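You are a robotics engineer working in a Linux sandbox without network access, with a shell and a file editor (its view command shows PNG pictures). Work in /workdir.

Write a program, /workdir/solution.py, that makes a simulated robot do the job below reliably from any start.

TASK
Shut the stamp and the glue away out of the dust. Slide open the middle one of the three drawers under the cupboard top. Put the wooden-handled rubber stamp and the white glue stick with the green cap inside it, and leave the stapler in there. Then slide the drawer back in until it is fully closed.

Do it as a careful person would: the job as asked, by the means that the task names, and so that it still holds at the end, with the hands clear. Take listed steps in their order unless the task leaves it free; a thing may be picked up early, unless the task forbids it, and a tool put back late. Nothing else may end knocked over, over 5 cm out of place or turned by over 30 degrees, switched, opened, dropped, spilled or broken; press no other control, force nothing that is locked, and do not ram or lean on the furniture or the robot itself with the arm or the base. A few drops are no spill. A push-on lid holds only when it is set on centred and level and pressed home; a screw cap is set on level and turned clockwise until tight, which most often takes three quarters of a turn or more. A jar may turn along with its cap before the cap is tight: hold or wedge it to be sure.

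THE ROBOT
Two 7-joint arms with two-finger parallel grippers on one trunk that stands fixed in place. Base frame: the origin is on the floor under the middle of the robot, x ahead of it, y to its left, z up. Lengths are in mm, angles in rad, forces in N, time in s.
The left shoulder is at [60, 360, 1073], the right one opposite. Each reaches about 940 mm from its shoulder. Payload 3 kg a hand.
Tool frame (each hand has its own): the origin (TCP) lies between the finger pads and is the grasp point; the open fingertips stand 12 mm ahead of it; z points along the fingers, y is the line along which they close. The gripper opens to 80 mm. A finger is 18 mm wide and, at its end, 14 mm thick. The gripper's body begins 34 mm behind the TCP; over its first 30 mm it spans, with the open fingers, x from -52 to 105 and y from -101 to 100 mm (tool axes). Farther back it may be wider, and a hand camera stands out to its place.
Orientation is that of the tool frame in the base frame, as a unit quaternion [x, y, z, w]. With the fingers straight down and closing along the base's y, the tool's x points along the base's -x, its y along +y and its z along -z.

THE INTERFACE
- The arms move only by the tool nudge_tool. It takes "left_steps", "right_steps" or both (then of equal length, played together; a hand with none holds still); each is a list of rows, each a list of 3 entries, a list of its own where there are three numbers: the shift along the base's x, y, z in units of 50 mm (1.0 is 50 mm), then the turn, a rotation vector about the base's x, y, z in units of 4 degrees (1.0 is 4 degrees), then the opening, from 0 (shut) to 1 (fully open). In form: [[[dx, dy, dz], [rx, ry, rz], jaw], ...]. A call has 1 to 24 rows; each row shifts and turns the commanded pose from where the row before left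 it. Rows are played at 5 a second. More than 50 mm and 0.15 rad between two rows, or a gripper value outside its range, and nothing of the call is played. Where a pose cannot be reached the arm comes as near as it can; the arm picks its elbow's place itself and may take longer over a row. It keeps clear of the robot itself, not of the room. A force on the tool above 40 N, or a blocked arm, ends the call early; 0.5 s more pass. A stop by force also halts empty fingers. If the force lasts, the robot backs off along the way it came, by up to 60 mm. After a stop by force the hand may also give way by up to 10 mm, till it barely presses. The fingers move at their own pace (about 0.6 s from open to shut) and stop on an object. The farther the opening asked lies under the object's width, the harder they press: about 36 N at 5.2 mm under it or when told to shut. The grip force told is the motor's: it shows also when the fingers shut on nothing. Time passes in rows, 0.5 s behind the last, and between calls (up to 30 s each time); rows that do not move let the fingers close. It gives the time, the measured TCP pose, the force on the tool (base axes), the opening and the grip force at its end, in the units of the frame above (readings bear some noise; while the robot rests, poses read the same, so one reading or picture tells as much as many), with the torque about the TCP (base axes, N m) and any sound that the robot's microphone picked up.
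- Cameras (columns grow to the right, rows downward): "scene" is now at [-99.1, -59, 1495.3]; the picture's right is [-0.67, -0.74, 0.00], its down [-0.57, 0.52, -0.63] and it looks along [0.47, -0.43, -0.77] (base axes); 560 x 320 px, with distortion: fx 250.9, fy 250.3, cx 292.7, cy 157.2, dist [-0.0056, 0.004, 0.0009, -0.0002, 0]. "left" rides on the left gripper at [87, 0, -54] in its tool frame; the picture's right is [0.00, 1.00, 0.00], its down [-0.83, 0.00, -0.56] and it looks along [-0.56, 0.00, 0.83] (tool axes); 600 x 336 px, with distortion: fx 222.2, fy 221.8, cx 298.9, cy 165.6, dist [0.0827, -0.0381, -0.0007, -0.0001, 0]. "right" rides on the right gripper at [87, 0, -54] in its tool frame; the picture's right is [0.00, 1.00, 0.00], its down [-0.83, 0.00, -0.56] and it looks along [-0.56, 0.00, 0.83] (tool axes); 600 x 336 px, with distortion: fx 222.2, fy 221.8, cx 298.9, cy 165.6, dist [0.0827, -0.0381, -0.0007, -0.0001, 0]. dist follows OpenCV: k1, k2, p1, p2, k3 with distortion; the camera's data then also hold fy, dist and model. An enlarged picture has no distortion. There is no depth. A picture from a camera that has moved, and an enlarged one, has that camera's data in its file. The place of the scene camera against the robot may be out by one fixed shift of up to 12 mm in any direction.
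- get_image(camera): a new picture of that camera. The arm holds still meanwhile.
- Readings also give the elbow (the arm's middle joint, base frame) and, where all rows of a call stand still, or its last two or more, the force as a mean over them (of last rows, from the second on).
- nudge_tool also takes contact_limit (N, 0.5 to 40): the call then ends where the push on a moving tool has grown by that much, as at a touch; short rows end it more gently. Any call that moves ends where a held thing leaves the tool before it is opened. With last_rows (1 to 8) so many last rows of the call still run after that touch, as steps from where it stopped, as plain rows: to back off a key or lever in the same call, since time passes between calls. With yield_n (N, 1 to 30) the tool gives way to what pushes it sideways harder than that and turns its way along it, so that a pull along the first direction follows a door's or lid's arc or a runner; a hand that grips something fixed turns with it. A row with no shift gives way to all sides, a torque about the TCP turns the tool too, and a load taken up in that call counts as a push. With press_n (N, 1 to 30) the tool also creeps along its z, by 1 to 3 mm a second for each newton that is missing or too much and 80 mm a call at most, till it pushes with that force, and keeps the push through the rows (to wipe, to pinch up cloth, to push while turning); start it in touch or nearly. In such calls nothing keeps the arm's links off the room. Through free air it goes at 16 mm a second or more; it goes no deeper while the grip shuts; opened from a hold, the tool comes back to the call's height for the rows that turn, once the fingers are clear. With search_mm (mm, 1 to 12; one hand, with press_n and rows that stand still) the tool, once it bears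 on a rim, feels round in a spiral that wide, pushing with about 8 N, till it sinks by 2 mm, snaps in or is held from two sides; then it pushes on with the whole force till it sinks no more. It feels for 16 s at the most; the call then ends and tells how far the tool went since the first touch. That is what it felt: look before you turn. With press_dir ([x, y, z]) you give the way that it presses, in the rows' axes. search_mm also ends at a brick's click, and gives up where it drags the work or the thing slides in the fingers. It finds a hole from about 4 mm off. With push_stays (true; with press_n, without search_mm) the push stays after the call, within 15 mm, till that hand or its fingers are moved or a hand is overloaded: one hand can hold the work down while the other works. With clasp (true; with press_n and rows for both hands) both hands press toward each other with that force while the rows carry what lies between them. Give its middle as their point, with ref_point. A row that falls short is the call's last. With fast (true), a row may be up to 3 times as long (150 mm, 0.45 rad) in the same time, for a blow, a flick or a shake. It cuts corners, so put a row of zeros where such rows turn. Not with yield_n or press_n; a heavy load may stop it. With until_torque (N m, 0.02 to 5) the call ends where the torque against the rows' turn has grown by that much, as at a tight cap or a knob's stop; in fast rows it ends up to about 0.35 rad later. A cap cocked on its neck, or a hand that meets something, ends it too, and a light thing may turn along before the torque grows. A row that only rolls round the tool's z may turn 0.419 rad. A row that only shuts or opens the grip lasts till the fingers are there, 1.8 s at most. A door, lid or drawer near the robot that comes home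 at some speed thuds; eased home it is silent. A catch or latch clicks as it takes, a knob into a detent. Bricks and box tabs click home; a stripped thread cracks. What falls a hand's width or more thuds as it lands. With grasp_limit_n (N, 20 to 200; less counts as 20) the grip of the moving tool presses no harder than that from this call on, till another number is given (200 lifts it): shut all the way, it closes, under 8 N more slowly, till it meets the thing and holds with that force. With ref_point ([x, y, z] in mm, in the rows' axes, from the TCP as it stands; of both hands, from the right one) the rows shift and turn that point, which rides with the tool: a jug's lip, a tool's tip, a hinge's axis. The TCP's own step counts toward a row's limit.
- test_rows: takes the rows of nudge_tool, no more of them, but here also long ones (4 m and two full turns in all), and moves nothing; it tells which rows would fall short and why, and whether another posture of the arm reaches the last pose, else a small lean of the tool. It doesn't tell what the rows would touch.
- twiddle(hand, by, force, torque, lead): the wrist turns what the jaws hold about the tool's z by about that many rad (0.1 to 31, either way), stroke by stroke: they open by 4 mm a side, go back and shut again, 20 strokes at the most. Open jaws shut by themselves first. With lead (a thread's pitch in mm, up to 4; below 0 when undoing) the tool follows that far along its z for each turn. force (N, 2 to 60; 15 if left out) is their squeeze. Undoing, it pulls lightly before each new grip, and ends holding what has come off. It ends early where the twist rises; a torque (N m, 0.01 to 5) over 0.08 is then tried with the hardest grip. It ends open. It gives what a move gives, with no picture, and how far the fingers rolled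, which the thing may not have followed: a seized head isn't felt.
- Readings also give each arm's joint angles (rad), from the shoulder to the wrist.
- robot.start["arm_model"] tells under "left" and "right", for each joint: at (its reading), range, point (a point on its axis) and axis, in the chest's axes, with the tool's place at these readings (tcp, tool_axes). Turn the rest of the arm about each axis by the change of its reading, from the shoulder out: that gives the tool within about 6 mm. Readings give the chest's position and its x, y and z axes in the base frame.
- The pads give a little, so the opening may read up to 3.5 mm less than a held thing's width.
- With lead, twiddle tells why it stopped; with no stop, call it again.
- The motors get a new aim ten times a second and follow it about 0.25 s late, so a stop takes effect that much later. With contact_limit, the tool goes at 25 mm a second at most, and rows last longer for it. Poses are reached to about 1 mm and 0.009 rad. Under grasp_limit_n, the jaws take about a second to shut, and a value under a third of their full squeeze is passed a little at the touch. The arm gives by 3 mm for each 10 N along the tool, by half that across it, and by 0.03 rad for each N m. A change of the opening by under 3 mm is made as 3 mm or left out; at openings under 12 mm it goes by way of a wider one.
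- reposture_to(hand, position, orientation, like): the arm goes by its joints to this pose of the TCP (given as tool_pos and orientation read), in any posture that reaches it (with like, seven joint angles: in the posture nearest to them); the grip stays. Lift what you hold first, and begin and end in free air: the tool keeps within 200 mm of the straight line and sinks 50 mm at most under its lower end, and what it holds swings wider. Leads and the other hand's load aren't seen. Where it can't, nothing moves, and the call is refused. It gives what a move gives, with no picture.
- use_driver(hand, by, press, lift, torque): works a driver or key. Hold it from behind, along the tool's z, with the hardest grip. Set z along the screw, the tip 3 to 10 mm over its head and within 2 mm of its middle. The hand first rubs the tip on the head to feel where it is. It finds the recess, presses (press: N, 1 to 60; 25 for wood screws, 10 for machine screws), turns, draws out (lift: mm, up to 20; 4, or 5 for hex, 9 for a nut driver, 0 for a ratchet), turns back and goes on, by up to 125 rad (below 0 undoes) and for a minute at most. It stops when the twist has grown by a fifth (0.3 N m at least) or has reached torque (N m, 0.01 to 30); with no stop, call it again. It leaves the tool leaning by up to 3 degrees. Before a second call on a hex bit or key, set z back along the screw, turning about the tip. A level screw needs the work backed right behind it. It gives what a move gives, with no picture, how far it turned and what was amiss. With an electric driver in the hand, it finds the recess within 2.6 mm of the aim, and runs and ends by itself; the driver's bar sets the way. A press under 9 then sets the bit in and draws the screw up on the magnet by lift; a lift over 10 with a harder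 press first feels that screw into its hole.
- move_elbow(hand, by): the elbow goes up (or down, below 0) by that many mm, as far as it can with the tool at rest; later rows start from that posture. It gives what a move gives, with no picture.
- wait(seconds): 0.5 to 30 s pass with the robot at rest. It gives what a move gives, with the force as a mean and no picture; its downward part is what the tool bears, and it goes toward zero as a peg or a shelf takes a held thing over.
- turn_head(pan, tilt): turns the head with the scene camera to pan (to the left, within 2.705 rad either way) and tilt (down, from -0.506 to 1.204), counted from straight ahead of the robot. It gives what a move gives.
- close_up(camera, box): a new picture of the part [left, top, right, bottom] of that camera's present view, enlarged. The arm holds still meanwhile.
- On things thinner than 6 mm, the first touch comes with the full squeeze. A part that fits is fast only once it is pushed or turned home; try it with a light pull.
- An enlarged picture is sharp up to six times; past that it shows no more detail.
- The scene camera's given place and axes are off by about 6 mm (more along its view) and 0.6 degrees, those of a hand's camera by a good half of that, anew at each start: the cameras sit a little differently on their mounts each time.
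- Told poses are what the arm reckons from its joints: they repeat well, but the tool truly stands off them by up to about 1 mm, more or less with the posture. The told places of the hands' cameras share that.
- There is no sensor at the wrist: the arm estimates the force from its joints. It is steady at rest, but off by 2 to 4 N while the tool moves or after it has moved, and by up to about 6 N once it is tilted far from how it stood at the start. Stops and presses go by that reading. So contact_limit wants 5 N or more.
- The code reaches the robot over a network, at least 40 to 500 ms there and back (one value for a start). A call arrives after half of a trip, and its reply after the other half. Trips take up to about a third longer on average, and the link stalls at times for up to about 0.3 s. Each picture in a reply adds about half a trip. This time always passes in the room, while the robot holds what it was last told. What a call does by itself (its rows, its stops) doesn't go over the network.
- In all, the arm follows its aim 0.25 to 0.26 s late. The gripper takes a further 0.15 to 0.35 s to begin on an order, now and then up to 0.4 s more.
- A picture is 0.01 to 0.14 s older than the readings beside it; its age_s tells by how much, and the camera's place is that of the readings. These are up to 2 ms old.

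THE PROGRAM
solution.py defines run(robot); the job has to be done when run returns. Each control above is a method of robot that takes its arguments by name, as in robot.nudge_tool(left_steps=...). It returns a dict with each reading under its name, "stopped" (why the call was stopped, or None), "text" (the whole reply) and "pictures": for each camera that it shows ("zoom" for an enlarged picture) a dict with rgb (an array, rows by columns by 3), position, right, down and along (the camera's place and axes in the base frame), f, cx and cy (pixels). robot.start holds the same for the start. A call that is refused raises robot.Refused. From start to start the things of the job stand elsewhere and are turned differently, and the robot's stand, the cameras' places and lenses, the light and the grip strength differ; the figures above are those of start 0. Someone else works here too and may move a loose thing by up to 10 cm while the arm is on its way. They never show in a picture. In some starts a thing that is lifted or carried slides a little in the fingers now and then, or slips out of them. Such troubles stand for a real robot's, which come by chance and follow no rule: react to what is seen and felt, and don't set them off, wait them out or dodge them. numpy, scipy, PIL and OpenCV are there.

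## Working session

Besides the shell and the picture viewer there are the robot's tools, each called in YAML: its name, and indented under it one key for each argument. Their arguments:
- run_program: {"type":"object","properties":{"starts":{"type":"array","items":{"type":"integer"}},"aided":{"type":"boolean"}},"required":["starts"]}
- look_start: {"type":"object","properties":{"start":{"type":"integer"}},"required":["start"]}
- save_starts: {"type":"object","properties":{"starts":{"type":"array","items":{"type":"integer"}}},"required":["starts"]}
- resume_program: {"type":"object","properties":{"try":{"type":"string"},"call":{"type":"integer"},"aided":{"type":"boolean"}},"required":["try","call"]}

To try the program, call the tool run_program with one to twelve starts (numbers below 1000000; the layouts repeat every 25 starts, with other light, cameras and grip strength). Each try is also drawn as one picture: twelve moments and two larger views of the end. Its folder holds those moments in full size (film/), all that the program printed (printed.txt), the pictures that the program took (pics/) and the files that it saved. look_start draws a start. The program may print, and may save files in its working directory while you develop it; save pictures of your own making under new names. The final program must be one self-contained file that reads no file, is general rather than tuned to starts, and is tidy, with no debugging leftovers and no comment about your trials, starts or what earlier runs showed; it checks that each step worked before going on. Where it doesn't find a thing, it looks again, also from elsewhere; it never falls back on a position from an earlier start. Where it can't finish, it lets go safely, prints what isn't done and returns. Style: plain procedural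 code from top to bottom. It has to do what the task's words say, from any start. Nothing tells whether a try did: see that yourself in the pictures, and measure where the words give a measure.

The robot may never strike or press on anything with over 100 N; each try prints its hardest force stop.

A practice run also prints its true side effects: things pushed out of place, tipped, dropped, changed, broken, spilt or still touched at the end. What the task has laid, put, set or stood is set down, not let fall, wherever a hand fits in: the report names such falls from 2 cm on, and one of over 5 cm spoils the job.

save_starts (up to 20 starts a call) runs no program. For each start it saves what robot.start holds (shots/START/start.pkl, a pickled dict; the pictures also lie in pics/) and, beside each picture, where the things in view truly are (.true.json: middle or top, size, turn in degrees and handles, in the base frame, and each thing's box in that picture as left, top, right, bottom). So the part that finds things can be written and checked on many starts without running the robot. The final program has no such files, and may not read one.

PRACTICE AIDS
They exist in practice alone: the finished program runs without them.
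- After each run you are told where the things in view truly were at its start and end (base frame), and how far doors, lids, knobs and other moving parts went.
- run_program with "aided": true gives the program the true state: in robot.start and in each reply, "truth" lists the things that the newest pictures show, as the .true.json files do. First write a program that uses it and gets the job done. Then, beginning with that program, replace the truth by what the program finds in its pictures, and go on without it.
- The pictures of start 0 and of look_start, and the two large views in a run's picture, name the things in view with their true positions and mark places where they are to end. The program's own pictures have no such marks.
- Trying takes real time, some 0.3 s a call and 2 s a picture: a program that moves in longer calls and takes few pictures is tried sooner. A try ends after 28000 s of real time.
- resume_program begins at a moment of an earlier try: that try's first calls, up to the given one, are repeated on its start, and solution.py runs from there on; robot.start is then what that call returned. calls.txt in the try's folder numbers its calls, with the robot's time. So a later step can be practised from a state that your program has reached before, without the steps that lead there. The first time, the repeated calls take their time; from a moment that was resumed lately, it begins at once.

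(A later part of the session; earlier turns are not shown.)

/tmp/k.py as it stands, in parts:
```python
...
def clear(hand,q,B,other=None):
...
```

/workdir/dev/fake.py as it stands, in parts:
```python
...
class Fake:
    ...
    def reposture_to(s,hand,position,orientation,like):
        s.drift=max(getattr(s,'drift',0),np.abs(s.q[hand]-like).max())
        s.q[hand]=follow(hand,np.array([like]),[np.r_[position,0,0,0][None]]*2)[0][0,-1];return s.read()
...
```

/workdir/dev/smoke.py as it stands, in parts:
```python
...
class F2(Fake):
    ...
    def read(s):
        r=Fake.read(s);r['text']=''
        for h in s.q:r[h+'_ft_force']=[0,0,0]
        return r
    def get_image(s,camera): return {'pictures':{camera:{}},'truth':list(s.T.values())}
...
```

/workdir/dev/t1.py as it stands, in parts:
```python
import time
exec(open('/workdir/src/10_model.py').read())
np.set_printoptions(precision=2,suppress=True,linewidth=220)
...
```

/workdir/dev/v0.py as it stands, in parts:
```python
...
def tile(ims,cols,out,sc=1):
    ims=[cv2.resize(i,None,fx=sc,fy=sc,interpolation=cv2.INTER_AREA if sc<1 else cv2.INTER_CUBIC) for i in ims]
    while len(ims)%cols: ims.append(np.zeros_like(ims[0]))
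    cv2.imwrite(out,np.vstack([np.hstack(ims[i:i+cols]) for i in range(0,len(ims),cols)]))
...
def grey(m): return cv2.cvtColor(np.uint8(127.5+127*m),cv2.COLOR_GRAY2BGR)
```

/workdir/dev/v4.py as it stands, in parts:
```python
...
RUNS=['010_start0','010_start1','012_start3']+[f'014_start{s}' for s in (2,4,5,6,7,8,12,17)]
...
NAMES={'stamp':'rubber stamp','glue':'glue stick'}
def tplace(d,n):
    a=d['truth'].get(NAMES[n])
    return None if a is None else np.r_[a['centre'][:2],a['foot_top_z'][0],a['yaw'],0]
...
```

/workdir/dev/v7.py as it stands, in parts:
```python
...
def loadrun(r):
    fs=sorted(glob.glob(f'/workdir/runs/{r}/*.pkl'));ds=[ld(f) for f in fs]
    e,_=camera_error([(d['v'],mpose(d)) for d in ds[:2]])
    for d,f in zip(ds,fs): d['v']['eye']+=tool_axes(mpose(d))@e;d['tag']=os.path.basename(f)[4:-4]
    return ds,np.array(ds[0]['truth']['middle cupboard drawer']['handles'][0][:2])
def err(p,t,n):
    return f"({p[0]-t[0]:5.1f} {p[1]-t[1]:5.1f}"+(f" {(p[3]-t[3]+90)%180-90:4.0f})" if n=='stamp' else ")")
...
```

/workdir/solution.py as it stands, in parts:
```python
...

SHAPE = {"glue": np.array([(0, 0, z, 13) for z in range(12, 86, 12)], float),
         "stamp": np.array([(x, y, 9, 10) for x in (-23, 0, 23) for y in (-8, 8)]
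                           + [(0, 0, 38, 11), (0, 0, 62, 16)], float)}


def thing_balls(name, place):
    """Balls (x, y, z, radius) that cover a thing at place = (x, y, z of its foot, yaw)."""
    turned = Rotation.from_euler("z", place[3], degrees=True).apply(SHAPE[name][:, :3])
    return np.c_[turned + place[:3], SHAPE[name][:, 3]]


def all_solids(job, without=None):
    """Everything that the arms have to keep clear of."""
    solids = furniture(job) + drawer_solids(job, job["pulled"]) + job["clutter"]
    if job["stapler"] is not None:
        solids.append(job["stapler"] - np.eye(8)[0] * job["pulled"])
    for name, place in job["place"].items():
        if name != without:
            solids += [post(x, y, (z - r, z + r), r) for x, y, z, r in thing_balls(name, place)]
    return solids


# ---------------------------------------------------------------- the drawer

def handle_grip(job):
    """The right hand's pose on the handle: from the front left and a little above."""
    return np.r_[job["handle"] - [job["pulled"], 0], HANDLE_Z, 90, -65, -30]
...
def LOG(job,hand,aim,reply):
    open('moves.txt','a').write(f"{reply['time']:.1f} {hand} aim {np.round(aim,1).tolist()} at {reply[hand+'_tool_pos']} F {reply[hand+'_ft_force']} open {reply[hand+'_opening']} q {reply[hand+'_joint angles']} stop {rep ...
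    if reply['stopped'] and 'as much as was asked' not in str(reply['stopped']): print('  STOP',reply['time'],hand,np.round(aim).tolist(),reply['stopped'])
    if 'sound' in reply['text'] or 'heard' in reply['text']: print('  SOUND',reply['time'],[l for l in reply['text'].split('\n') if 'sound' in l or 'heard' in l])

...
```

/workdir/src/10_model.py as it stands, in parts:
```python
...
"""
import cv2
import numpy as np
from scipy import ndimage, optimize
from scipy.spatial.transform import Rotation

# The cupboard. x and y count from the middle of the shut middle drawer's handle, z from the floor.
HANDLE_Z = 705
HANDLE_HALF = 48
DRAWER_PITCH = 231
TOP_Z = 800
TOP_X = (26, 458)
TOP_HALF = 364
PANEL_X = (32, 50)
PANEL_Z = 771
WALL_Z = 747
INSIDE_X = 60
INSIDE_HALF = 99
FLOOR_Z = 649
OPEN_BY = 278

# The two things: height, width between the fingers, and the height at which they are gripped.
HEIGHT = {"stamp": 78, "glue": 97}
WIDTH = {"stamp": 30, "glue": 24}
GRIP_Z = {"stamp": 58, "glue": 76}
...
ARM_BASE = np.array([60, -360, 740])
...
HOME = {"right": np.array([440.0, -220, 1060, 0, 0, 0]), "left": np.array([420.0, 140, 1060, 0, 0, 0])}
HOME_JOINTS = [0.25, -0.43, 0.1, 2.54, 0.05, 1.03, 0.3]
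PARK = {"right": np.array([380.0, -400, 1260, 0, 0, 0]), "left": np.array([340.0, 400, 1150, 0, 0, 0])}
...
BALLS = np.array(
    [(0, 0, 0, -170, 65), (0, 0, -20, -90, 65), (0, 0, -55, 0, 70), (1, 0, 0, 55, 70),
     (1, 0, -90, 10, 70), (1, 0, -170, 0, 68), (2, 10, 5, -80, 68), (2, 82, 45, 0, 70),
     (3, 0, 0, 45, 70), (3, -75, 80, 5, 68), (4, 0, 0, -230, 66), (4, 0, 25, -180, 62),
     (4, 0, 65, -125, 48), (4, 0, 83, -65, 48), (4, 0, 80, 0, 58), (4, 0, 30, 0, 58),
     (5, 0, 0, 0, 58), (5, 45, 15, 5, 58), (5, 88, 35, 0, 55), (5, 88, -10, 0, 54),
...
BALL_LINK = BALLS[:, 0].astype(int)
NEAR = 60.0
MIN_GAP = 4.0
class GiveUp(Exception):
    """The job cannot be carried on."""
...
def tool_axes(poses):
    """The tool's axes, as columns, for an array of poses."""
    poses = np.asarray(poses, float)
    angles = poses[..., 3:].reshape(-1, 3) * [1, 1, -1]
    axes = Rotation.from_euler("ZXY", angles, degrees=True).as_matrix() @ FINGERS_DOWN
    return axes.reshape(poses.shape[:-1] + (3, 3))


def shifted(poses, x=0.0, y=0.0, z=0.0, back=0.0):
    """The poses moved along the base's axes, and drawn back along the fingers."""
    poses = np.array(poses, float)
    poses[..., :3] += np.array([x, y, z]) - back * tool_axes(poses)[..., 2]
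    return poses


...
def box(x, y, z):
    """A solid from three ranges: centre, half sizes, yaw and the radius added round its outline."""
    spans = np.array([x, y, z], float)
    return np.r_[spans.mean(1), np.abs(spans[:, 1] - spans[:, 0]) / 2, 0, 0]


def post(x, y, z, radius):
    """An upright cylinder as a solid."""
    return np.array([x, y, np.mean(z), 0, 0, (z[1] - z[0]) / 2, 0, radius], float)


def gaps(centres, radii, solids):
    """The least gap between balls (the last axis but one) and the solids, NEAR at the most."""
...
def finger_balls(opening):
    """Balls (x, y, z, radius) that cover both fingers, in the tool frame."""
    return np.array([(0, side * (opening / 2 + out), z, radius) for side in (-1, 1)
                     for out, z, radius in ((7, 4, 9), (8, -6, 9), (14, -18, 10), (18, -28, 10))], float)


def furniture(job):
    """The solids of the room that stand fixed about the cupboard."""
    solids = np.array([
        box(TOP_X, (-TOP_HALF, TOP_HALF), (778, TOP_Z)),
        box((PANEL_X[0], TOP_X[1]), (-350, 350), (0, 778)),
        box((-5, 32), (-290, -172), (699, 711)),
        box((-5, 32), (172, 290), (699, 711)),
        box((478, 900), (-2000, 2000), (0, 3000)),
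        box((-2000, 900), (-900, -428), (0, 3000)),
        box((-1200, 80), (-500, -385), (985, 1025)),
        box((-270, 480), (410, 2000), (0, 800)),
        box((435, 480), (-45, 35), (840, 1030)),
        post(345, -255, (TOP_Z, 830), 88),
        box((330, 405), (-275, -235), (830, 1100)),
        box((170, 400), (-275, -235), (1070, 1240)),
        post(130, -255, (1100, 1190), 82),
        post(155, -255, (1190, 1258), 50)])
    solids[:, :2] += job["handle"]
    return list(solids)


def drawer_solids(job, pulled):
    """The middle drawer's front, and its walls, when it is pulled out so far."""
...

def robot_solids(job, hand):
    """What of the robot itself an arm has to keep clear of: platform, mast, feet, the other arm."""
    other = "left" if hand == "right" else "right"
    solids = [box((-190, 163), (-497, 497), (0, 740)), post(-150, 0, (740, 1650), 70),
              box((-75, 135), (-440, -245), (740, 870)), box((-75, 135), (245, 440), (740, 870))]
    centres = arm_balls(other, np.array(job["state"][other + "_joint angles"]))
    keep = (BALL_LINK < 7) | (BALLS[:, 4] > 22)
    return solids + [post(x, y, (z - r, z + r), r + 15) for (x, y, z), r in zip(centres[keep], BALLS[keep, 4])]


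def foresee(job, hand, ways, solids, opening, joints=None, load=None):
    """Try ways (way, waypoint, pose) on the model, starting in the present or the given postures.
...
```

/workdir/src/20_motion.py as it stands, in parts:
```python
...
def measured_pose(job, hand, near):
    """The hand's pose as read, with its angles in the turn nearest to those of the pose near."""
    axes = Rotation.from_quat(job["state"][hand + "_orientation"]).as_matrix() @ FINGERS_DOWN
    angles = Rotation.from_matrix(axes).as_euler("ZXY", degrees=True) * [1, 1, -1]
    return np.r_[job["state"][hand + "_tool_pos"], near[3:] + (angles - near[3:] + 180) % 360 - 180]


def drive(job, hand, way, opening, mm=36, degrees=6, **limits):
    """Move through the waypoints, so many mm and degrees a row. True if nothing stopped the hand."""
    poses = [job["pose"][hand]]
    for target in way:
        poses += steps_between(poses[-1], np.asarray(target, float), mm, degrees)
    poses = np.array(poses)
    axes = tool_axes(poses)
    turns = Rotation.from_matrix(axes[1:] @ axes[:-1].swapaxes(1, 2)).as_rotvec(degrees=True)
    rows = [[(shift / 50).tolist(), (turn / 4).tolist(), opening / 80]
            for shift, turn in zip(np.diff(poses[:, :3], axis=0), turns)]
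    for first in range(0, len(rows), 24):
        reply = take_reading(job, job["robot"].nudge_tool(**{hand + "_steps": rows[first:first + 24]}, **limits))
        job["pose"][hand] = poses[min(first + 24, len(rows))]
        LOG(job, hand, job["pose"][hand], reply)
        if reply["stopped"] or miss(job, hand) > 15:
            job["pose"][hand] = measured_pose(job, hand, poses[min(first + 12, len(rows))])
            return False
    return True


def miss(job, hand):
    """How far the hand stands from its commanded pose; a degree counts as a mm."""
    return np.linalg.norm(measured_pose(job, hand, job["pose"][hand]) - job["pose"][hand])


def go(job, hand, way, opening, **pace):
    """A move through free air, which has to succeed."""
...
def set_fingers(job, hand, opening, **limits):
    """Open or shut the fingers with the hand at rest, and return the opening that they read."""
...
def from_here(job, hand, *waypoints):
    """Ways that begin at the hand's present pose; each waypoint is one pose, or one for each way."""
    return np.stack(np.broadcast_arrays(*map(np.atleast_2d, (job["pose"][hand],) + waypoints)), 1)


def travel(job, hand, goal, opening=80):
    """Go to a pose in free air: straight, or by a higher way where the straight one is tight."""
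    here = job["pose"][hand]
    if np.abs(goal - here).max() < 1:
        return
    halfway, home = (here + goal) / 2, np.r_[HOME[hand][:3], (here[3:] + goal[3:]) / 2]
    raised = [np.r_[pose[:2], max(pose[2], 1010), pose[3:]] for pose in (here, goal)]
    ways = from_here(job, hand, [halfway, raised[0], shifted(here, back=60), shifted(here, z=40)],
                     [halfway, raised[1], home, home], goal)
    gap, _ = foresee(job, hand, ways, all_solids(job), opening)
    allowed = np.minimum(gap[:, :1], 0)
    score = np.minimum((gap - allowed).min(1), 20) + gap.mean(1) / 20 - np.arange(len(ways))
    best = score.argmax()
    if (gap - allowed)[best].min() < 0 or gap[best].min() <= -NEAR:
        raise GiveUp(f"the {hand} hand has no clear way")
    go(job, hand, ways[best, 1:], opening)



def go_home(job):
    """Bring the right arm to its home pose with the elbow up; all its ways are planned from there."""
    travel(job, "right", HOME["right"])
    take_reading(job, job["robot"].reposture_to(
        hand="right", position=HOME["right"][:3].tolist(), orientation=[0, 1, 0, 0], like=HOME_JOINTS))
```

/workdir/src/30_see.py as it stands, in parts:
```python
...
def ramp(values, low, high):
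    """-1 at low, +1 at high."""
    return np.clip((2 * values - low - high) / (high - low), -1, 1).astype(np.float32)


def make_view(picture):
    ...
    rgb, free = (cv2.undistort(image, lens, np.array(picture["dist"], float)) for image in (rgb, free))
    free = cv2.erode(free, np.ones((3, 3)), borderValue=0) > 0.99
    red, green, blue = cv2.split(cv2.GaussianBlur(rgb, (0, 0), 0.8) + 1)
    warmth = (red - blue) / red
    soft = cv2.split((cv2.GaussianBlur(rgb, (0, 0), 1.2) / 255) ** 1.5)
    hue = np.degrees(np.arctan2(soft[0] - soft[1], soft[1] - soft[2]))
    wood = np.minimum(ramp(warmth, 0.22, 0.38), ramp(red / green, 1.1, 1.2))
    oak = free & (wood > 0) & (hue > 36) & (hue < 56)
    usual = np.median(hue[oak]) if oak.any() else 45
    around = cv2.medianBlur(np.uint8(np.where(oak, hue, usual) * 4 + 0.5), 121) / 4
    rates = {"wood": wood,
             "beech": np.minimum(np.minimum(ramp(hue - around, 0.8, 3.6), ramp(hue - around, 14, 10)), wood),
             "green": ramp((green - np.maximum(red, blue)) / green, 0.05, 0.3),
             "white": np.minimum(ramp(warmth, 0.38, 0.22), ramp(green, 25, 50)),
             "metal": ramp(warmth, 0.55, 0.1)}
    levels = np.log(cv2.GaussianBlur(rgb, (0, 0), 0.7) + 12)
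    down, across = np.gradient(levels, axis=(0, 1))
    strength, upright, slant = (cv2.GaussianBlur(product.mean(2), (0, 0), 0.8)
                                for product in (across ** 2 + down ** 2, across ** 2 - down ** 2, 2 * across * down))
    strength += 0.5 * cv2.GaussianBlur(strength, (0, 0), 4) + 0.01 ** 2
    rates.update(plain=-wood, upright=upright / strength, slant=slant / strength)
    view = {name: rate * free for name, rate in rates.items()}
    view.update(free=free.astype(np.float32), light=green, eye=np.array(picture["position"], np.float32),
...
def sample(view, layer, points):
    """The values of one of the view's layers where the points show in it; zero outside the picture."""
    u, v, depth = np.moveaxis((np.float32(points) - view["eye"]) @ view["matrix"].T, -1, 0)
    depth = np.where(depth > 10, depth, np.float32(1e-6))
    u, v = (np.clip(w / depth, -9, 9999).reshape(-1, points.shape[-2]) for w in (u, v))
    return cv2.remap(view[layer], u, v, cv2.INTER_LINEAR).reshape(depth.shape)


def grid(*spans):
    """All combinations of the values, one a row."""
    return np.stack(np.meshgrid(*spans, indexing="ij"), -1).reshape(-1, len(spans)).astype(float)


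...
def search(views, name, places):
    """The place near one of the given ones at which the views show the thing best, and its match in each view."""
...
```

```bash
cd /workdir && python3 - <<'EOF'
s=open('src/30_see.py').read()
s=s.replace('''             "white": np.minimum(ramp(warmth, 0.38, 0.22), ramp(green, 25, 50)),
''','''             "dull": np.min([-wood, ramp(blue / level, 0.95, 0.75), ramp(blue / green, 1.5, 1.25)], 0),
''').replace('''    usual = np.median(hue[oak]) if oak.any() else 45
''','''    usual, level = (np.median(hue[oak]), np.median(red[oak])) if oak.any() else (45, 128)
''')
s+='''

# ---------------------------------------------------------------- finding what else stands about

CELL = 5


def cells_over(x, y):
    """The middles of the cells that tile a rectangle, as rows and columns."""
    return np.stack(np.meshgrid(np.arange(*x, CELL), np.arange(*y, CELL), indexing="ij"), -1) + CELL / 2


def shows(views, layer, cells, z):
    """The cells that show in a layer at that height in every view that sees them, and in one at least."""
    points = np.concatenate([cells, np.full(cells.shape[:2] + (1,), z)], 2)
    rates = np.array([sample(view, layer, points) for view in views])
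    return (rates.min(0) > -0.2) & (rates.max(0) > 0.2)


def boxes_round(cells, filled, z):
    """A solid over the heights z round each broad patch of filled cells."""
    patches, count = ndimage.label(ndimage.binary_opening(filled, np.ones((4, 4))))
    outlines = [cv2.minAreaRect(np.float32(cells[patches == i + 1])) for i in range(count)]
    return [np.r_[middle, np.mean(z), (np.array(size) + CELL) / 2, (z[1] - z[0]) / 2, yaw, 0] for middle, size, yaw in outlines]
'''
open('src/30_see.py','w').write(s)
EOF
cat > dev/v12.py <<'EOF'
exec(open('/workdir/dev/v7.py').read())
ims=[]
def show(b,h): return f"[{b[0]-h[0]:.0f},{b[1]-h[1]:.0f} {2*b[3]:.0f}x{2*b[4]:.0f}@{b[6]:.0f}]"
for r in RUNS:
    ds,h=loadrun(r);V=[d['v'] for d in ds if 'survey' in d['tag']][:3]
    cells=cells_over(h[0]+np.array([34,450]),h[1]+np.array([-355,355]))
    low=shows(V,'plain',cells,808);tall=low&shows(V,'dull',cells,835)
    print(r,'low',*[show(b,h) for b in boxes_round(cells,low,(800,822))],'tall',*[show(b,h) for b in boxes_round(cells,tall,(800,875))],end=' ')
    ims.append(cv2.resize(grey(low*.5+tall*1.5-1),None,fx=3,fy=3,interpolation=0))
    for d in ds:
        if d['tag'] in('drawer','filled'):
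            o=h-[d['pulled'],0];c=cells_over(o[0]+np.array([65,300]),o[1]+np.array([-95,95]))
            print(d['tag'],*[show(b,d['truth']['stapler']['centre']) for b in boxes_round(c,shows([d['v']],'plain',c,695),(649,708))],end=' ')
            for n in NAMES:
                P=grid(o[0]+np.arange(70,300,5),o[1]+np.arange(-90,91,5),[649],[0,45,90,135] if n=='stamp' else [0],[0])
                p,m=search([d['v']],n,P);tp=tplace(d,n);print(n,f'{m[0]:.2f}',err(p,tp,n) if tp is not None and tp[2]<700 else '',end=' ')
    print()
tile(ims,4,'/tmp/a.png')
EOF
python3 dev/v12.py
```

```text
010_start0 low [169,178 175x230@90] [119,-25 160x80@90] [249,-60 30x40@90] [354,-254 178x270@28] [369,272 80x115@0] [444,-140 100x20@90] tall [111,-10 65x110@0] [99,-80 20x30@90] [356,-315 80x105@90] [349,250 70x40@90] [424,-270 55x94@52] [444,-135 90x20@90] drawer [-4,0 40x135@90] stamp 0.30  glue 0.06  filled [-4,0 40x135@90] [-4,-60 40x35@90] stamp 0.70 ( -0.6  -1.8   -3) glue 0.99 (  0.8  -1.4) 
010_start1 low [166,272 165x225@90] [122,-22 155x75@90] [359,-255 180x190@90] [319,-5 20x20@90] [366,272 115x75@90] tall [114,-18 60x135@0] [362,-245 110x185@90] [368,-324 108x46@11] [346,252 65x35@90] drawer [-3,0 130x30@-0] stamp 0.42  glue 0.07  filled [-6,2 35x125@90] [-6,65 40x35@90] stamp 0.85 (  0.8   2.4    2) glue 1.04 (  0.4   0.8) 
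012_start3 low [172,160 170x225@90] [119,-22 155x70@90] [144,-90 20x20@90] [355,-257 165x200@31] [372,278 115x75@90] tall [104,-62 45x40@90] [114,15 60x80@0] [364,-278 141x161@39] [352,255 70x35@90] drawer [-1,2 35x130@90] stamp 0.35  glue 0.07  filled [-1,3 130x35@-0] [2,-62 35x35@90] stamp 0.87 (  2.2   1.8    2) glue 1.05 (  2.6   1.6) 
014_start2 low [142,225 170x215@90] [122,-25 150x75@90] [359,-258 185x190@90] [306,5 20x25@90] [369,272 115x80@90] [444,-5 20x20@90] tall [114,-22 145x60@90] [334,-278 55x100@90] [366,-327 104x52@11] [349,250 70x40@90] [405,-255 62x135@57] [444,-5 20x20@90] drawer [-1,0 130x30@-0] stamp 0.35  glue 0.08  filled [-1,-2 35x130@90] [-4,62 35x35@90] stamp 0.80 ( -0.2   0.6   -2) glue 1.03 (  1.0  -1.2) 
014_start4 low [169,290 130x230@90] [119,-22 155x80@90] [244,170 20x20@90] [356,-255 180x195@90] [366,272 115x75@90] [442,-345 20x25@90] [444,-158 25x20@90] tall [112,-18 145x65@90] [340,-294 93x153@45] [346,252 65x35@90] [396,-252 62x153@45] [439,-345 20x20@90] [444,-158 25x20@90] drawer [-3,2 130x35@0] stamp 0.28  glue 0.08  filled [-3,2 130x35@-0] [-18,65 40x30@90] stamp 0.87 ( -1.2   1.2   -2) glue 0.98 (  0.4   0.4) 
014_start5 low [122,-25 150x75@90] [254,232 185x310@90] [359,-257 185x190@90] tall [114,-17 60x135@0] [345,-304 83x172@70] [391,-241 85x174@62] [344,250 70x50@90] drawer [-1,0 30x130@90] stamp 0.23  glue 0.09  filled [-1,-2 35x130@90] [-1,62 35x30@90] stamp 0.86 ( -0.2  -0.4    0) glue 1.06 (  1.2  -1.2) 
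014_start6 low [171,282 225x145@-0] [122,-25 150x75@90] [104,180 20x20@90] [359,-258 185x190@90] [372,272 115x75@90] tall [116,-18 65x135@0] [359,-245 120x190@90] [368,-328 107x49@8] [352,250 70x35@90] drawer [-2,0 130x30@-0] stamp 0.36  glue 0.10  filled [-2,0 30x130@90] [-2,-65 40x40@90] stamp 0.66 (  1.6  -0.4   -0) glue 1.04 (  1.8   0.2) 
014_start7 low [139,228 175x210@90] [119,-22 155x80@90] [356,-258 195x195@90] [366,272 75x115@-0] [444,-145 100x20@90] [444,35 40x20@90] tall [111,-18 65x135@0] [302,-282 35x35@90] [359,-325 40x90@90] [356,-280 40x65@90] [346,250 35x60@0] [407,-254 58x135@52] [444,-142 95x20@90] [444,35 40x20@90] drawer [-4,0 30x135@90] stamp 0.24  glue 0.05  filled [-4,2 35x135@90] [9,-65 40x40@90] stamp 0.60 (  0.8   0.8   28) glue 1.07 (  0.0  -0.2) 
014_start8 low [122,-22 155x75@90] [209,230 170x230@90] [359,-255 190x190@90] [369,275 110x80@90] tall [116,-20 140x65@90] [354,-305 90x120@90] [349,255 70x40@90] [404,-260 54x132@45] drawer [-1,3 130x35@0] stamp 0.28  glue 0.08  filled [-1,3 130x35@0] [-4,65 40x35@90] stamp 0.91 (  1.0   1.8    0) glue 1.03 (  0.6  -0.2) 
014_start12 low [132,228 165x195@90] [122,-25 150x75@90] [194,30 20x20@90] [359,-258 185x190@90] [372,272 115x75@90] tall [116,-20 140x65@90] [360,-251 113x193@88] [376,-327 115x49@6] [352,250 70x35@90] drawer [-3,0 30x130@90] stamp 0.51  glue 0.09  filled [-3,0 30x130@90] [-6,62 35x35@90] stamp 0.85 (  0.2   0.4   -2) glue 1.05 (  1.4  -0.8) 
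014_start17 low [169,180 170x230@90] [119,-22 155x80@90] [194,-125 30x30@90] [356,-258 195x195@90] [369,272 115x80@90] [444,-142 105x20@90] tall [111,-18 65x145@0] [304,-278 35x30@90] [363,-310 87x103@72] [349,250 70x40@90] [419,-270 54x97@45] [444,-138 95x20@90] drawer [-4,2 35x135@90] stamp 0.27  glue 0.06  filled [-4,3 135x35@-0] [-1,65 40x40@90] stamp 0.86 ( -0.6   1.2   -4) glue 1.05 (  0.8   0.8) 
```

View /tmp/a.png

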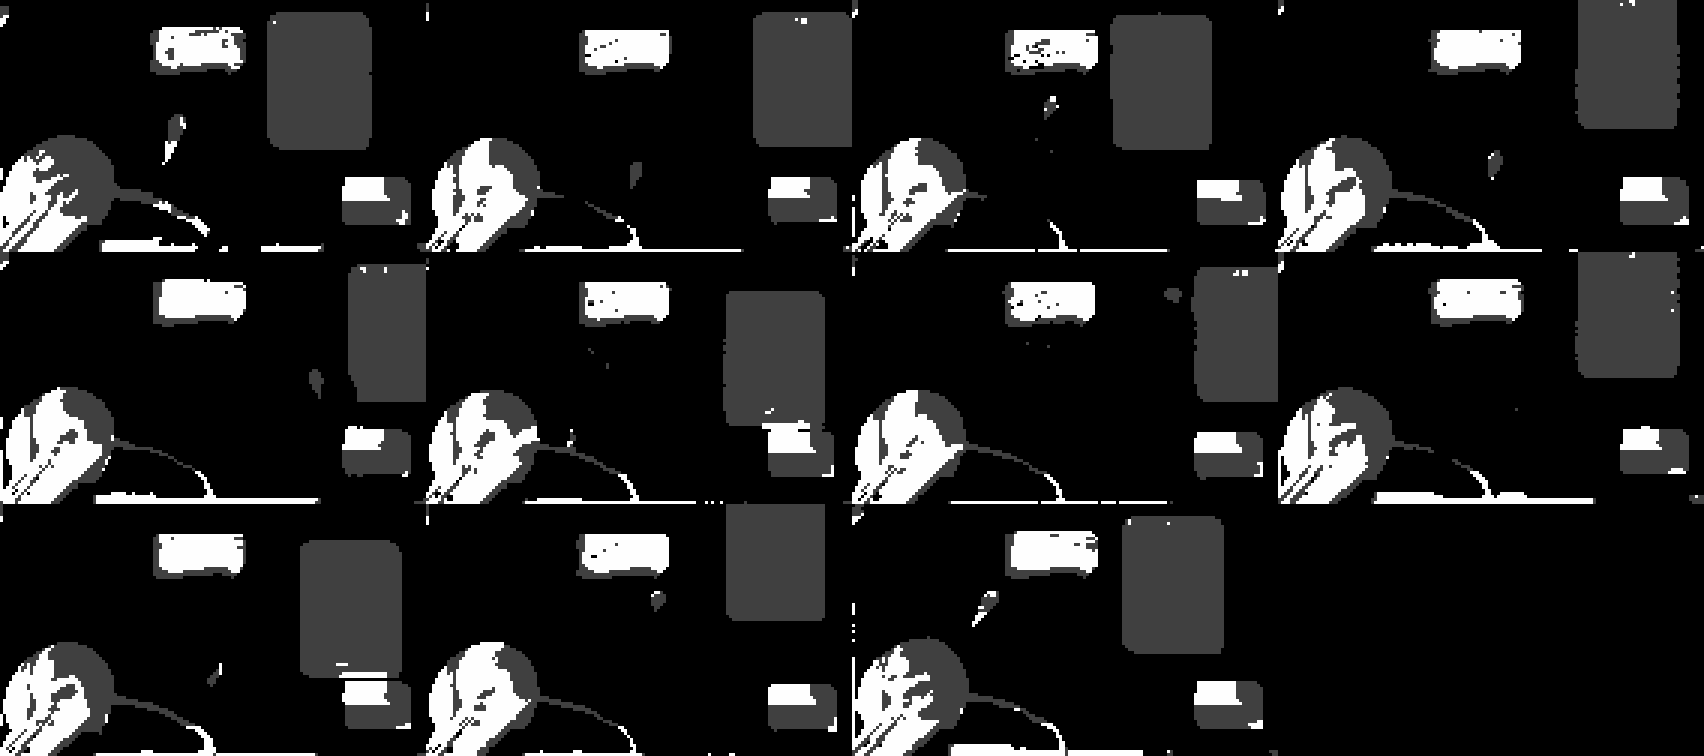

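```bash
cd /workdir && cp -r src dev/src_aided && cat > src/30_see.py <<'EOF'

# ---------------------------------------------------------------- pictures

FINGER_OUTLINE = np.array([(160, 220), (228, 220), (228, 285), (165, 336), (0, 336), (0, 315), (70, 295)])
PAD_OUTLINE = np.array([(9, 48, -5), (9, 47.3, 8.6), (9, 38, 8.8), (3, 36, 6.7), (-3, 36.7, 3), (-9, 40, 5),
                        (-9, 39.4, -5), (-9, 47.2, -5)])


def ramp(values, low, high):
    """-1 at low and beyond, +1 at high and beyond."""
    return np.clip((2 * values - low - high) / (high - low), -1, 1).astype(np.float32)


def material_layers(rgb, free):
    """For each material, from -1 to 1, how well each pixel suits it.

    The stamp's beech differs from the cupboard's oak only by a few degrees of hue.
    """
    red, green, blue = cv2.split(cv2.GaussianBlur(rgb, (0, 0), 0.8) + 1)
    warmth = (red - blue) / red
    wood = np.minimum(ramp(warmth, 0.22, 0.38), ramp(red / green, 1.1, 1.2))
    soft = cv2.split((cv2.GaussianBlur(rgb, (0, 0), 1.2) / 255) ** 1.5)
    hue = np.degrees(np.arctan2(soft[0] - soft[1], soft[1] - soft[2]))
    oak = free & (wood > 0) & (hue > 36) & (hue < 56)
    oak_hue, oak_red = (np.median(hue[oak]), np.median(red[oak])) if oak.any() else (45, 128)
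    redder = hue - cv2.medianBlur(np.uint8(np.where(oak, hue, oak_hue) * 4 + 0.5), 121) / 4
    return {"beech": np.min([wood, ramp(redder, 0.8, 3.6), ramp(redder, 14, 10)], 0),
            "green": ramp((green - np.maximum(red, blue)) / green, 0.05, 0.3),
            "metal": ramp(warmth, 0.55, 0.1),
            "plain": -wood,
            "dull": np.min([-wood, ramp(blue / oak_red, 0.95, 0.75), ramp(blue / green, 1.5, 1.25)], 0)}


def edge_layers(rgb):
    """The cosine and sine of twice the edges' direction, weighted by how clear the edges are."""
    down, across = np.gradient(np.log(cv2.GaussianBlur(rgb, (0, 0), 0.7) + 12), axis=(0, 1))
    products = (across ** 2 + down ** 2, across ** 2 - down ** 2, 2 * across * down)
    strength, upright, slant = (cv2.GaussianBlur(product.mean(2), (0, 0), 0.8) for product in products)
    strength += 0.5 * cv2.GaussianBlur(strength, (0, 0), 4) + 1e-4
    return {"upright": upright / strength, "slant": slant / strength}


def make_view(picture):
    """A hand camera's picture as undistorted layers, which are zero where the fingers hide the room."""
    lens = np.array([[picture["f"], 0, picture["cx"]], [0, picture["fy"], picture["cy"]], [0, 0, 1]])
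    rgb = np.asarray(picture["rgb"], np.float32)
    free = np.ones(rgb.shape[:2], np.float32)
    cv2.fillPoly(free, [FINGER_OUTLINE, FINGER_OUTLINE * [-1, 1] + [rgb.shape[1], 0]], 0)
    rgb, free = (cv2.undistort(image, lens, np.array(picture["dist"], float)) for image in (rgb, free))
    free = cv2.erode(free, np.ones((3, 3)), borderValue=0) > 0.99
    view = {name: layer * free for name, layer in {**material_layers(rgb, free), **edge_layers(rgb)}.items()}
    axes = np.float32([picture["right"], picture["down"], picture["along"]])
    view.update(free=np.float32(free), light=cv2.GaussianBlur(rgb[..., 1], (0, 0), 0.8) + 2,
                eye=np.float32(picture["position"]), axes=axes, matrix=np.float32(lens @ axes))
    return view


def sample(view, layer, points):
    """The values of one of the view's layers where the points show in it; zero outside the picture."""
    u, v, depth = np.moveaxis((np.float32(points) - view["eye"]) @ view["matrix"].T, -1, 0)
    u, v = (np.where(depth > 10, np.clip(w / np.maximum(depth, 10), -9, 9999), np.float32(-9)) for w in (u, v))
    return cv2.remap(view[layer], u, v, cv2.INTER_LINEAR)


def grid(*spans):
    """All combinations of the values, one a row."""
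    return np.stack(np.meshgrid(*spans, indexing="ij"), -1).reshape(-1, len(spans)).astype(float)


def rate_all(rate, tries):
    """The ratings of many tries, worked out part by part."""
    return np.concatenate([rate(part) for part in np.array_split(tries, len(tries) // 8000 + 1)])


def best_of(rate, tries, steps):
    """The best of the tries, refined on two finer grids round it."""
    best = tries[rate_all(rate, tries).argmax()]
    for scale in (1, 0.5):
        tries = best + scale * grid(*[step * np.arange(-2, 3) if step else [0] for step in steps])
        best = tries[rate(tries).argmax()]
    return best


def unit(vectors):
    """The vectors scaled to a length of one."""
    return vectors / (np.linalg.norm(vectors, axis=-1, keepdims=True) + 1e-9)


def camera_error(views):
    """How far the camera sits from its told place, in the tool frame, going by the black finger pads."""
    def rate(errors):
        total = 0
        for view in views:
            axes = tool_axes(view["pose"])
            for side in (-1, 1):
                corners = view["pose"][:3] + PAD_OUTLINE * [1, side, 1] @ axes.T
                edges = np.roll(corners, -1, 0) - corners
                outward = np.tile(0.6 * side * unit(np.cross(corners - view["eye"], edges)), (4, 1))
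                points = np.concatenate([corners + edges * part for part in (0.2, 0.4, 0.6, 0.8)])
                points = points - (errors @ axes.T)[:, None]
                step = sample(view, "light", points + outward) / sample(view, "light", points - outward)
                total = total + np.tanh(2 * np.log(step)).mean(1)
        return total
    return best_of(rate, grid(*[np.arange(-10.5, 10.6, 0.75)] * 3), [0.4] * 3)


# ---------------------------------------------------------------- finding the handles

def handle_match(view, spots):
    """For each spot (x, y), how much more a handle there looks like metal than what lies beside it."""
    bar = grid([0], np.linspace(-38, 38, 9), [0])
    posts = grid([10, 16, 22], [-HANDLE_HALF, HANDLE_HALF], [0])
    middles = np.c_[spots, np.full(len(spots), HANDLE_Z)][:, None]
    match = 0
    for line, aside in ((bar, [11, 0, 0]), (posts, [0, 13, 0])):
        sides = (middles + line - aside, middles + line + aside)
        beside = np.max([sample(view, "metal", points) for points in sides], 0)
        seen = np.min([sample(view, "free", points) for points in sides], 0)
        match = match + ((sample(view, "metal", middles + line) - beside) * seen).mean(1) / 2
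    return match


def fit_handle(view, guess):
    """The place of the handle near a guess, or None if there is none."""
    spots = guess + grid(*[np.arange(-16, 16.1, 0.5)] * 2)
    match = handle_match(view, spots)
    return spots[match > 0.85 * match.max()].mean(0) if match.max() > 0.55 else None


def spot_drawers(view):
    """Roughly where the middle one of three handles in a row is, or None."""
    spots = grid(np.arange(400, 850, 3), np.arange(-560, 120, 4))
    matches = np.array([rate_all(lambda part: handle_match(view, part), spots + [0, side * DRAWER_PITCH])
                        for side in (-1, 0, 1)])
    best = (matches.sum(0) + matches.min(0)).argmax()
    return spots[best] if matches[:, best].min() > 0.3 else None


# ---------------------------------------------------------------- finding the stamp and the glue

def circle(count):
    """The cosines and sines of so many evenly spaced angles."""
    turns = np.arange(count) * 2 * np.pi / count
    return np.c_[np.cos(turns), np.sin(turns)]


# What a thing looks like, in its own frame. BODY: points within it, by the layer that they show in.
# RIM: points on its sharp edges, with the edge's direction. LIMB: points on the outline of its round
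# parts, as (height, radius, share sideways, share lengthways).
BODY = {"glue": [("green", grid([-6, 6], [-6, 6], [66, 78, 90])), ("plain", grid([-6, 6], [-6, 6], [8, 24, 40]))],
        "stamp": [("beech", np.r_[grid([-24, -8, 8, 24], [-9, 9], [12]), grid([0], [0], [30, 42]),
                                  grid([-7, 7], [-7, 7], [55, 68])])]}
RIM = {"glue": np.c_[circle(16) * 11.8, np.full(16, 95), circle(16)[:, ::-1] * [-1, 1], np.zeros(16)],
       "stamp": np.r_[grid(np.linspace(-27, 27, 10), [-14.7, 14.7], [16], [1], [0], [0]),
                      grid([-30.5, 30.5], np.linspace(-12, 12, 6), [16], [0], [1], [0])]}
LIMB = {"glue": grid(np.linspace(5, 92, 12), [12.3], [-1, 1], [0]),
        "stamp": np.r_[np.c_[np.full(32, 62), np.full(32, 15.4), circle(32)], grid([24, 31], [7.2], [-1, 1], [0])]}
GOOD_MATCH = {"glue": 0.55, "stamp": 0.42}


def turned(vectors, places):
    """Vectors of a thing's own frame along the base's axes, for each of the places."""
    axes = Rotation.from_euler("ZX", places[:, 3:], degrees=True).as_matrix()
    return np.float32(vectors @ axes.swapaxes(1, 2))


def colour_match(views, name, places):
    """For each place and view, how well the thing's colours show there. A view in which it may be hidden counts little."""
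    parts = [(layer, places[:, None, :3] + turned(points, places)) for layer, points in BODY[name]]
    matches = [np.min([sample(view, layer, points).mean(1) for layer, points in parts], 0) for view in views]
    return np.maximum(np.array(matches).T, -0.3)


def outline_match(views, name, places):
    """For each place and view, how well the picture's edges run along the thing's outline."""
    feet, limb = np.float32(places[:, None, :3]), np.float32(LIMB[name])
    rim, along = feet + turned(RIM[name][:, :3], places), turned(RIM[name][:, 3:], places)
    axis = turned(np.array([[0, 0, 1]]), places)
    centres = feet + axis * limb[:, :1]
    matches = []
    for view in views:
        sight = unit(centres - view["eye"])
        sideways = unit(np.cross(sight, axis))
        outward = sideways * limb[:, 2:3] + np.cross(sight, sideways) * limb[:, 3:]
        points = np.concatenate([rim, centres + outward * limb[:, 1:2]], 1)
        normals = np.concatenate([np.cross(rim - view["eye"], along), outward], 1)
        u, v = np.moveaxis(unit(normals @ view["axes"][:2].T), -1, 0)
        agreement = sample(view, "upright", points) * (u * u - v * v) + sample(view, "slant", points) * 2 * u * v
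        matches.append(agreement.mean(1))
    return np.array(matches).T


def thing_match(views, name, places):
    """For each place and view, how well the thing shows there: about 0 for nothing, 1 at best."""
    return 0.4 * colour_match(views, name, places) + outline_match(views, name, places)


def fit_thing(views, name, guess, reach):
    """The place within reach of a guess at which the views show the thing best, and its match in each view."""
    turns = np.arange(-16, 17, 4) if guess[4] else np.arange(0, 180, 12) if name == "stamp" else [0]
    tries = guess + grid(*[np.arange(-reach, reach + 0.1, 2)] * 2, [0], turns, [0])
    place = best_of(lambda places: thing_match(views, name, places).sum(1), tries,
                    [0.8, 0.8, 0, 2 * (len(turns) > 1), 0])
    return place, thing_match(views, name, place[None])[0]


def search(views, name, x, y, z):
    """Fit the thing, standing and lying, where its colours show best over a surface; return the best fit."""
    standing = grid(np.arange(*x, 6), np.arange(*y, 6), [z], [0, 45, 90, 135] if name == "stamp" else [0], [0])
    lying = grid(np.arange(*x, 9), np.arange(*y, 9), [z + WIDTH[name] / 2], np.arange(0, 360, 20), [90])
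    fits = []
    for places, count in ((standing, 4), (lying, 2)):
        rates = rate_all(lambda part: colour_match(views, name, part).sum(1), places)
        for _ in range(count):
            guess = places[rates.argmax()]
            fits.append(fit_thing(views, name, guess, 12))
            rates[np.linalg.norm(places[:, :2] - guess[:2], axis=1) < 18] = -np.inf
    return max(fits, key=lambda fit: fit[1].sum())


# ---------------------------------------------------------------- finding what else stands about

CELL = 5


def cells_over(x, y):
    """The middles of the cells that tile a rectangle, in rows and columns."""
    return np.stack(np.meshgrid(np.arange(*x, CELL), np.arange(*y, CELL), indexing="ij"), -1) + CELL / 2


def unexplained(views, layer, cells, z, solids):
    """The cells away from the known solids that show in a layer at height z in every view that sees them."""
    points = np.concatenate([cells, np.full(cells.shape[:2] + (1,), z)], 2)
    rates = np.array([sample(view, layer, points) for view in views])
    return (rates.min(0) > -0.2) & (rates.max(0) > 0.2) & (gaps(points[:, :, None], 0, solids) > 7)


def boxes_round(cells, filled, z, least_area):
    """A solid over the heights z round each patch of filled cells, the largest first."""
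    patches, count = ndimage.label(ndimage.binary_opening(filled, np.ones((4, 4))))
    solids = []
    for patch in sorted((cells[patches == i + 1] for i in range(count)), key=len, reverse=True):
        if len(patch) * CELL ** 2 > least_area:
            middle, size, yaw = cv2.minAreaRect(np.float32(patch))
            if size[0] < size[1]:
                size, yaw = size[::-1], yaw - 90
            solids.append(np.r_[middle, np.mean(z), np.array(size) / 2 + CELL, (z[1] - z[0]) / 2, yaw, 0])
    return solids
EOF
cat > src/35_look.py <<'EOF'


# ---------------------------------------------------------------- looking about

# Poses of the right hand for its camera; x and y count from the middle drawer's handle.
HANDLE_POSES = [(-40, 0, 900, 0, 0, -15), (-30, 25, 930, 0, 0, -18)]
DRAWER_POSES = [(190, 0, 920, 0, 0, -20), (150, 35, 950, -15, 0, -10)]
SURVEY_POSES = [(20, -60, 1040, 0, 0, 22), (170, 40, 1010, 0, 0, 20), (130, 120, 1030, -70, 0, 8),
                (50, 190, 1010, -25, 0, 24)]
FURTHER_POSES = [(-20, 40, 1100, 0, 0, 20), (40, -40, 990, 0, 0, 8), (120, -30, 1000, 25, 0, 20),
                 (120, 220, 1000, 0, 0, 15)]


def take_view(job):
    """A view from the right hand, as it stands now with open fingers."""
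    view = make_view(job["robot"].get_image(camera="right")["pictures"]["right"])
    view["pose"] = measured_pose(job, "right", job["pose"]["right"])
    view["eye"] += tool_axes(view["pose"]) @ job["camera_error"]
    return view


def look_from(job, poses, x=0.0):
    """Views from those of the poses that the right hand can get to."""
    poses = shifted(poses, job["handle"][0] + x, job["handle"][1])
    views = [take_view(job) for pose in poses if travel(job, "right", pose)]
    if not views:
        raise GiveUp("the right hand cannot get to a place to look from")
    return views


def measure_drawer(job):
    """Find the cupboard by its outer handles, and measure how far the middle one stands out. True if seen."""
    for pose in HANDLE_POSES:
        view = look_from(job, [pose])[0]
        right, middle, left = (fit_handle(view, job["handle"] + offset)
                               for offset in ([0, -DRAWER_PITCH], [-job["pulled"], 0], [0, DRAWER_PITCH]))
        if right is not None and middle is not None and left is not None:
            job["handle"] = np.array([(right[0] + left[0]) / 2, middle[1]])
            job["pulled"] = max(job["handle"][0] - middle[0], 0)
            return True
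    return False


def find_drawers(job):
    """Find the row of three drawers, and on the way the place of the hand's camera."""
    for x, y in ((0, 0), (0, 130), (-60, -90), (70, 60)):
        go(job, "right", [shifted(HOME["right"], x, y)], 80)
        job["camera_error"] = np.zeros(3)
        far = take_view(job)
        job["handle"] = spot_drawers(far)
        if job["handle"] is not None:
            job["camera_error"] = camera_error([far] + look_from(job, HANDLE_POSES[:1]))
            if measure_drawer(job):
                return
    raise GiveUp("the three drawers were not found")


def top_spans(job):
    """The ranges of x and y over which things can stand on the cupboard."""
    return job["handle"][0] + np.add(TOP_X, [8, -14]), job["handle"][1] + np.array([-1, 1]) * (TOP_HALF - 10)


def survey(job, names):
    """Find the named things on the cupboard, looking from further places if need be, and the clutter there."""
    job["views"] = []
    for name in names:
        job["place"].pop(name, None)
    for poses in (SURVEY_POSES, FURTHER_POSES):
        go_home(job)
        job["views"] += look_from(job, poses)
        for name in names:
            place, matches = search(job["views"], name, *top_spans(job), TOP_Z)
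            if (matches > GOOD_MATCH[name]).sum() >= 2:
                job["place"][name] = place
        if all(name in job["place"] for name in names):
            break
    cells, known = cells_over(*top_spans(job)), furniture(job)[1:] + thing_solids(job)
    low = unexplained(job["views"], "plain", cells, TOP_Z + 8, known)
    tall = ndimage.binary_closing(low & unexplained(job["views"], "dull", cells, TOP_Z + 35, known), iterations=2)
    job["clutter"] = (boxes_round(cells, low, (TOP_Z, TOP_Z + 22), 1500)
                      + boxes_round(cells, ndimage.binary_dilation(tall) & low, (TOP_Z, TOP_Z + 74), 5000))


def look_in_drawer(job, names):
    """Find the named things in the open drawer, if they are there, and the stapler."""
    go_home(job)
    views = look_from(job, DRAWER_POSES, -job["pulled"])
    x = job["handle"][0] + np.array([INSIDE_X + 5 - job["pulled"], TOP_X[0] + 10])
    y = job["handle"][1] + np.array([-1, 1]) * (INSIDE_HALF - 5)
    for name in names:
        job["place"].pop(name, None)
        place, matches = search(views, name, x, y, FLOOR_Z)
        if matches.mean() > GOOD_MATCH[name]:
            job["place"][name] = place
    cells = cells_over(x, y)
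    dark = boxes_round(cells, unexplained(views, "plain", cells, FLOOR_Z + 46, thing_solids(job)), (FLOOR_Z, 708), 2500)
    if dark and dark[0][4] < 32:
        job["stapler"] = np.r_[dark[0][:3] + [job["pulled"], 0, 0], 75, 19, dark[0][5:]]
    elif job["stapler"] is None:
        raise GiveUp("the open drawer with the stapler in it cannot be seen")


def still_there(job, name):
    """Look again on the way to a thing. True if it, and the other thing on top, are where they were."""
    view = take_view(job)
    for other, place in job["place"].items():
        if place[2] >= TOP_Z:
            near, match = fit_thing([view], other, place, 4)
            spans = [np.clip(middle + np.array([-120, 120]), *span) for middle, span in zip(place, top_spans(job))]
            found, best = search([view], other, *spans, TOP_Z)
            gone = other == name and match[0] < GOOD_MATCH[name] / 2
            elsewhere = best[0] > max(match[0] + 0.1, GOOD_MATCH[other])
            if gone or elsewhere and np.linalg.norm(found[:2] - place[:2]) > (7 if other == name else 25):
                return False
    job["views"].append(view)
    job["place"][name], _ = fit_thing(job["views"], name, job["place"][name], 2)
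    return True
EOF
python3 - <<'EOF'
s=open('/workdir/src/10_model.py').read()
s=s.replace('''"""
import cv2
import numpy as np
from scipy import ndimage, optimize
''','''A thing's place is (x, y, z of the middle of its foot, yaw, lean); lean is 0 standing and 90 lying.
"""
import cv2
import numpy as np
from scipy import ndimage
''').replace('''HEIGHT = {"stamp": 78, "glue": 97}
''','''THINGS = ("stamp", "glue")
''').replace("# The two things: height, width between the fingers, and the height at which they are gripped.","# The two things: their width between the fingers, and the height at which they are gripped.")
i=s.index('def robot_solids')
s=s[:i]+'''SHAPE = {"glue": np.array([(0, 0, z, 13) for z in range(12, 86, 12)], float),
         "stamp": np.array([(x, y, 9, 10) for x in (-23, 0, 23) for y in (-8, 8)]
                           + [(0, 0, 38, 11), (0, 0, 62, 16)], float)}


def thing_balls(name, place):
    """Balls (x, y, z, radius) that cover a thing at a place."""
    centres = Rotation.from_euler("ZX", place[3:], degrees=True).apply(SHAPE[name][:, :3]) + place[:3]
    return np.c_[centres, SHAPE[name][:, 3]]


def thing_solids(job, without=None):
    """The stamp and the glue, where they were last seen, as solids."""
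    return [post(x, y, (z - r, z + r), r) for name, place in job["place"].items() if name != without
            for x, y, z, r in thing_balls(name, place)]


def all_solids(job, without=None):
    """Everything in the room that the arms have to keep clear of."""
    solids = furniture(job) + drawer_solids(job, job["pulled"]) + job["clutter"] + thing_solids(job, without)
    if job["stapler"] is not None:
        solids.append(job["stapler"] - np.eye(8)[0] * job["pulled"])
    return solids


'''+s[i:]
s=s.replace('''    """The solids of the room that stand fixed about the cupboard."""''','''    """The cupboard's top, its body and outer handles, the walls, the desk beside it, and the lamp."""''')
open('/workdir/src/10_model.py','w').write(s)
s=open('/workdir/src/20_motion.py').read()
s=s.replace('        LOG(job, hand, job["pose"][hand], reply)\n','').replace('    LOG(job, hand, job["pose"][hand], reply)\n','')
i=s.index('def travel')
s=s[:i]+'''def travel(job, hand, goal):
    """Go to a pose in free air, straight or by a higher way. False, without moving, if no way is clear."""
    here = job["pose"][hand]
    if np.abs(goal - here).max() < 1:
        return True
    halfway, home = (here + goal) / 2, np.r_[HOME[hand][:3], (here[3:] + goal[3:]) / 2]
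    raised = [np.r_[pose[:2], max(pose[2], 1010), pose[3:]] for pose in (here, goal)]
    ways = from_here(job, hand, [halfway, raised[0], shifted(here, back=60), shifted(here, z=40)],
                     [halfway, raised[1], home, home], goal)
    gap, _ = foresee(job, hand, ways, all_solids(job), 80)
    spare = np.where(gap.min(1) > -NEAR, (gap - np.minimum(gap[:, :1], 0)).min(1), -NEAR)
    if spare.max() < 0:
        return False
    score = np.where(spare < 0, -np.inf, np.minimum(spare, 20) + gap.mean(1) / 20 - np.arange(len(ways)))
    go(job, hand, ways[score.argmax(), 1:], 80)
    return True


def settle_at_home(job):
    """Go by the joints to the right arm's home posture, with the elbow up."""
    take_reading(job, job["robot"].reposture_to(
        hand="right", position=HOME["right"][:3].tolist(), orientation=[0, 1, 0, 0], like=HOME_JOINTS))
    job["pose"]["right"] = HOME["right"]
    if miss(job, "right") > 7:
        job["pose"]["right"] = measured_pose(job, "right", HOME["right"])
        raise GiveUp("the right arm did not get to its home posture")


def go_home(job):
    """Bring the right arm home; all its ways are planned from there."""
    if not travel(job, "right", HOME["right"]):
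        here = job["pose"]["right"]
        drive(job, "right", [np.r_[here[:2], max(here[2], 1000), here[3:]]], 80)
    settle_at_home(job)
'''
open('/workdir/src/20_motion.py','w').write(s)
EOF
cat > src/40_plan.py <<'EOF'


# ---------------------------------------------------------------- sliding the drawer

def way_to_handle(job):
    """Waypoints from the right hand's home to the handle, which it takes from the front left and a little above."""
    grip = np.r_[job["handle"] - [job["pulled"], 0], HANDLE_Z, 90, -65, -30]
    before = shifted(grip, back=30)
    aside = shifted(before, x=-5, y=120, z=70)
    above = np.r_[max(grip[0] - 40, 520), grip[1] + 140, 1000, 90, 0, -30]
    return [above, aside, before, grip]


def handle_reach(job):
    """How far the right hand can draw the drawer out before its wrist comes near the robot's platform."""
    way = way_to_handle(job)
    _, joints = foresee(job, "right", from_here(job, "right", *way), furniture(job), 30)
    gap, _ = foresee(job, "right", [[way[-1], shifted(way[-1], x=-280)]], furniture(job), 30, joints)
    return min(job["pulled"] + 20 * (np.minimum.accumulate(gap[0]) > 8).sum(), OPEN_BY)


def slide(job, hand, pulled):
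    """Slide the held drawer gently till it is out so far. True if nothing stopped it."""
    start = job["pose"][hand]
    stroke = job["pulled"] - pulled
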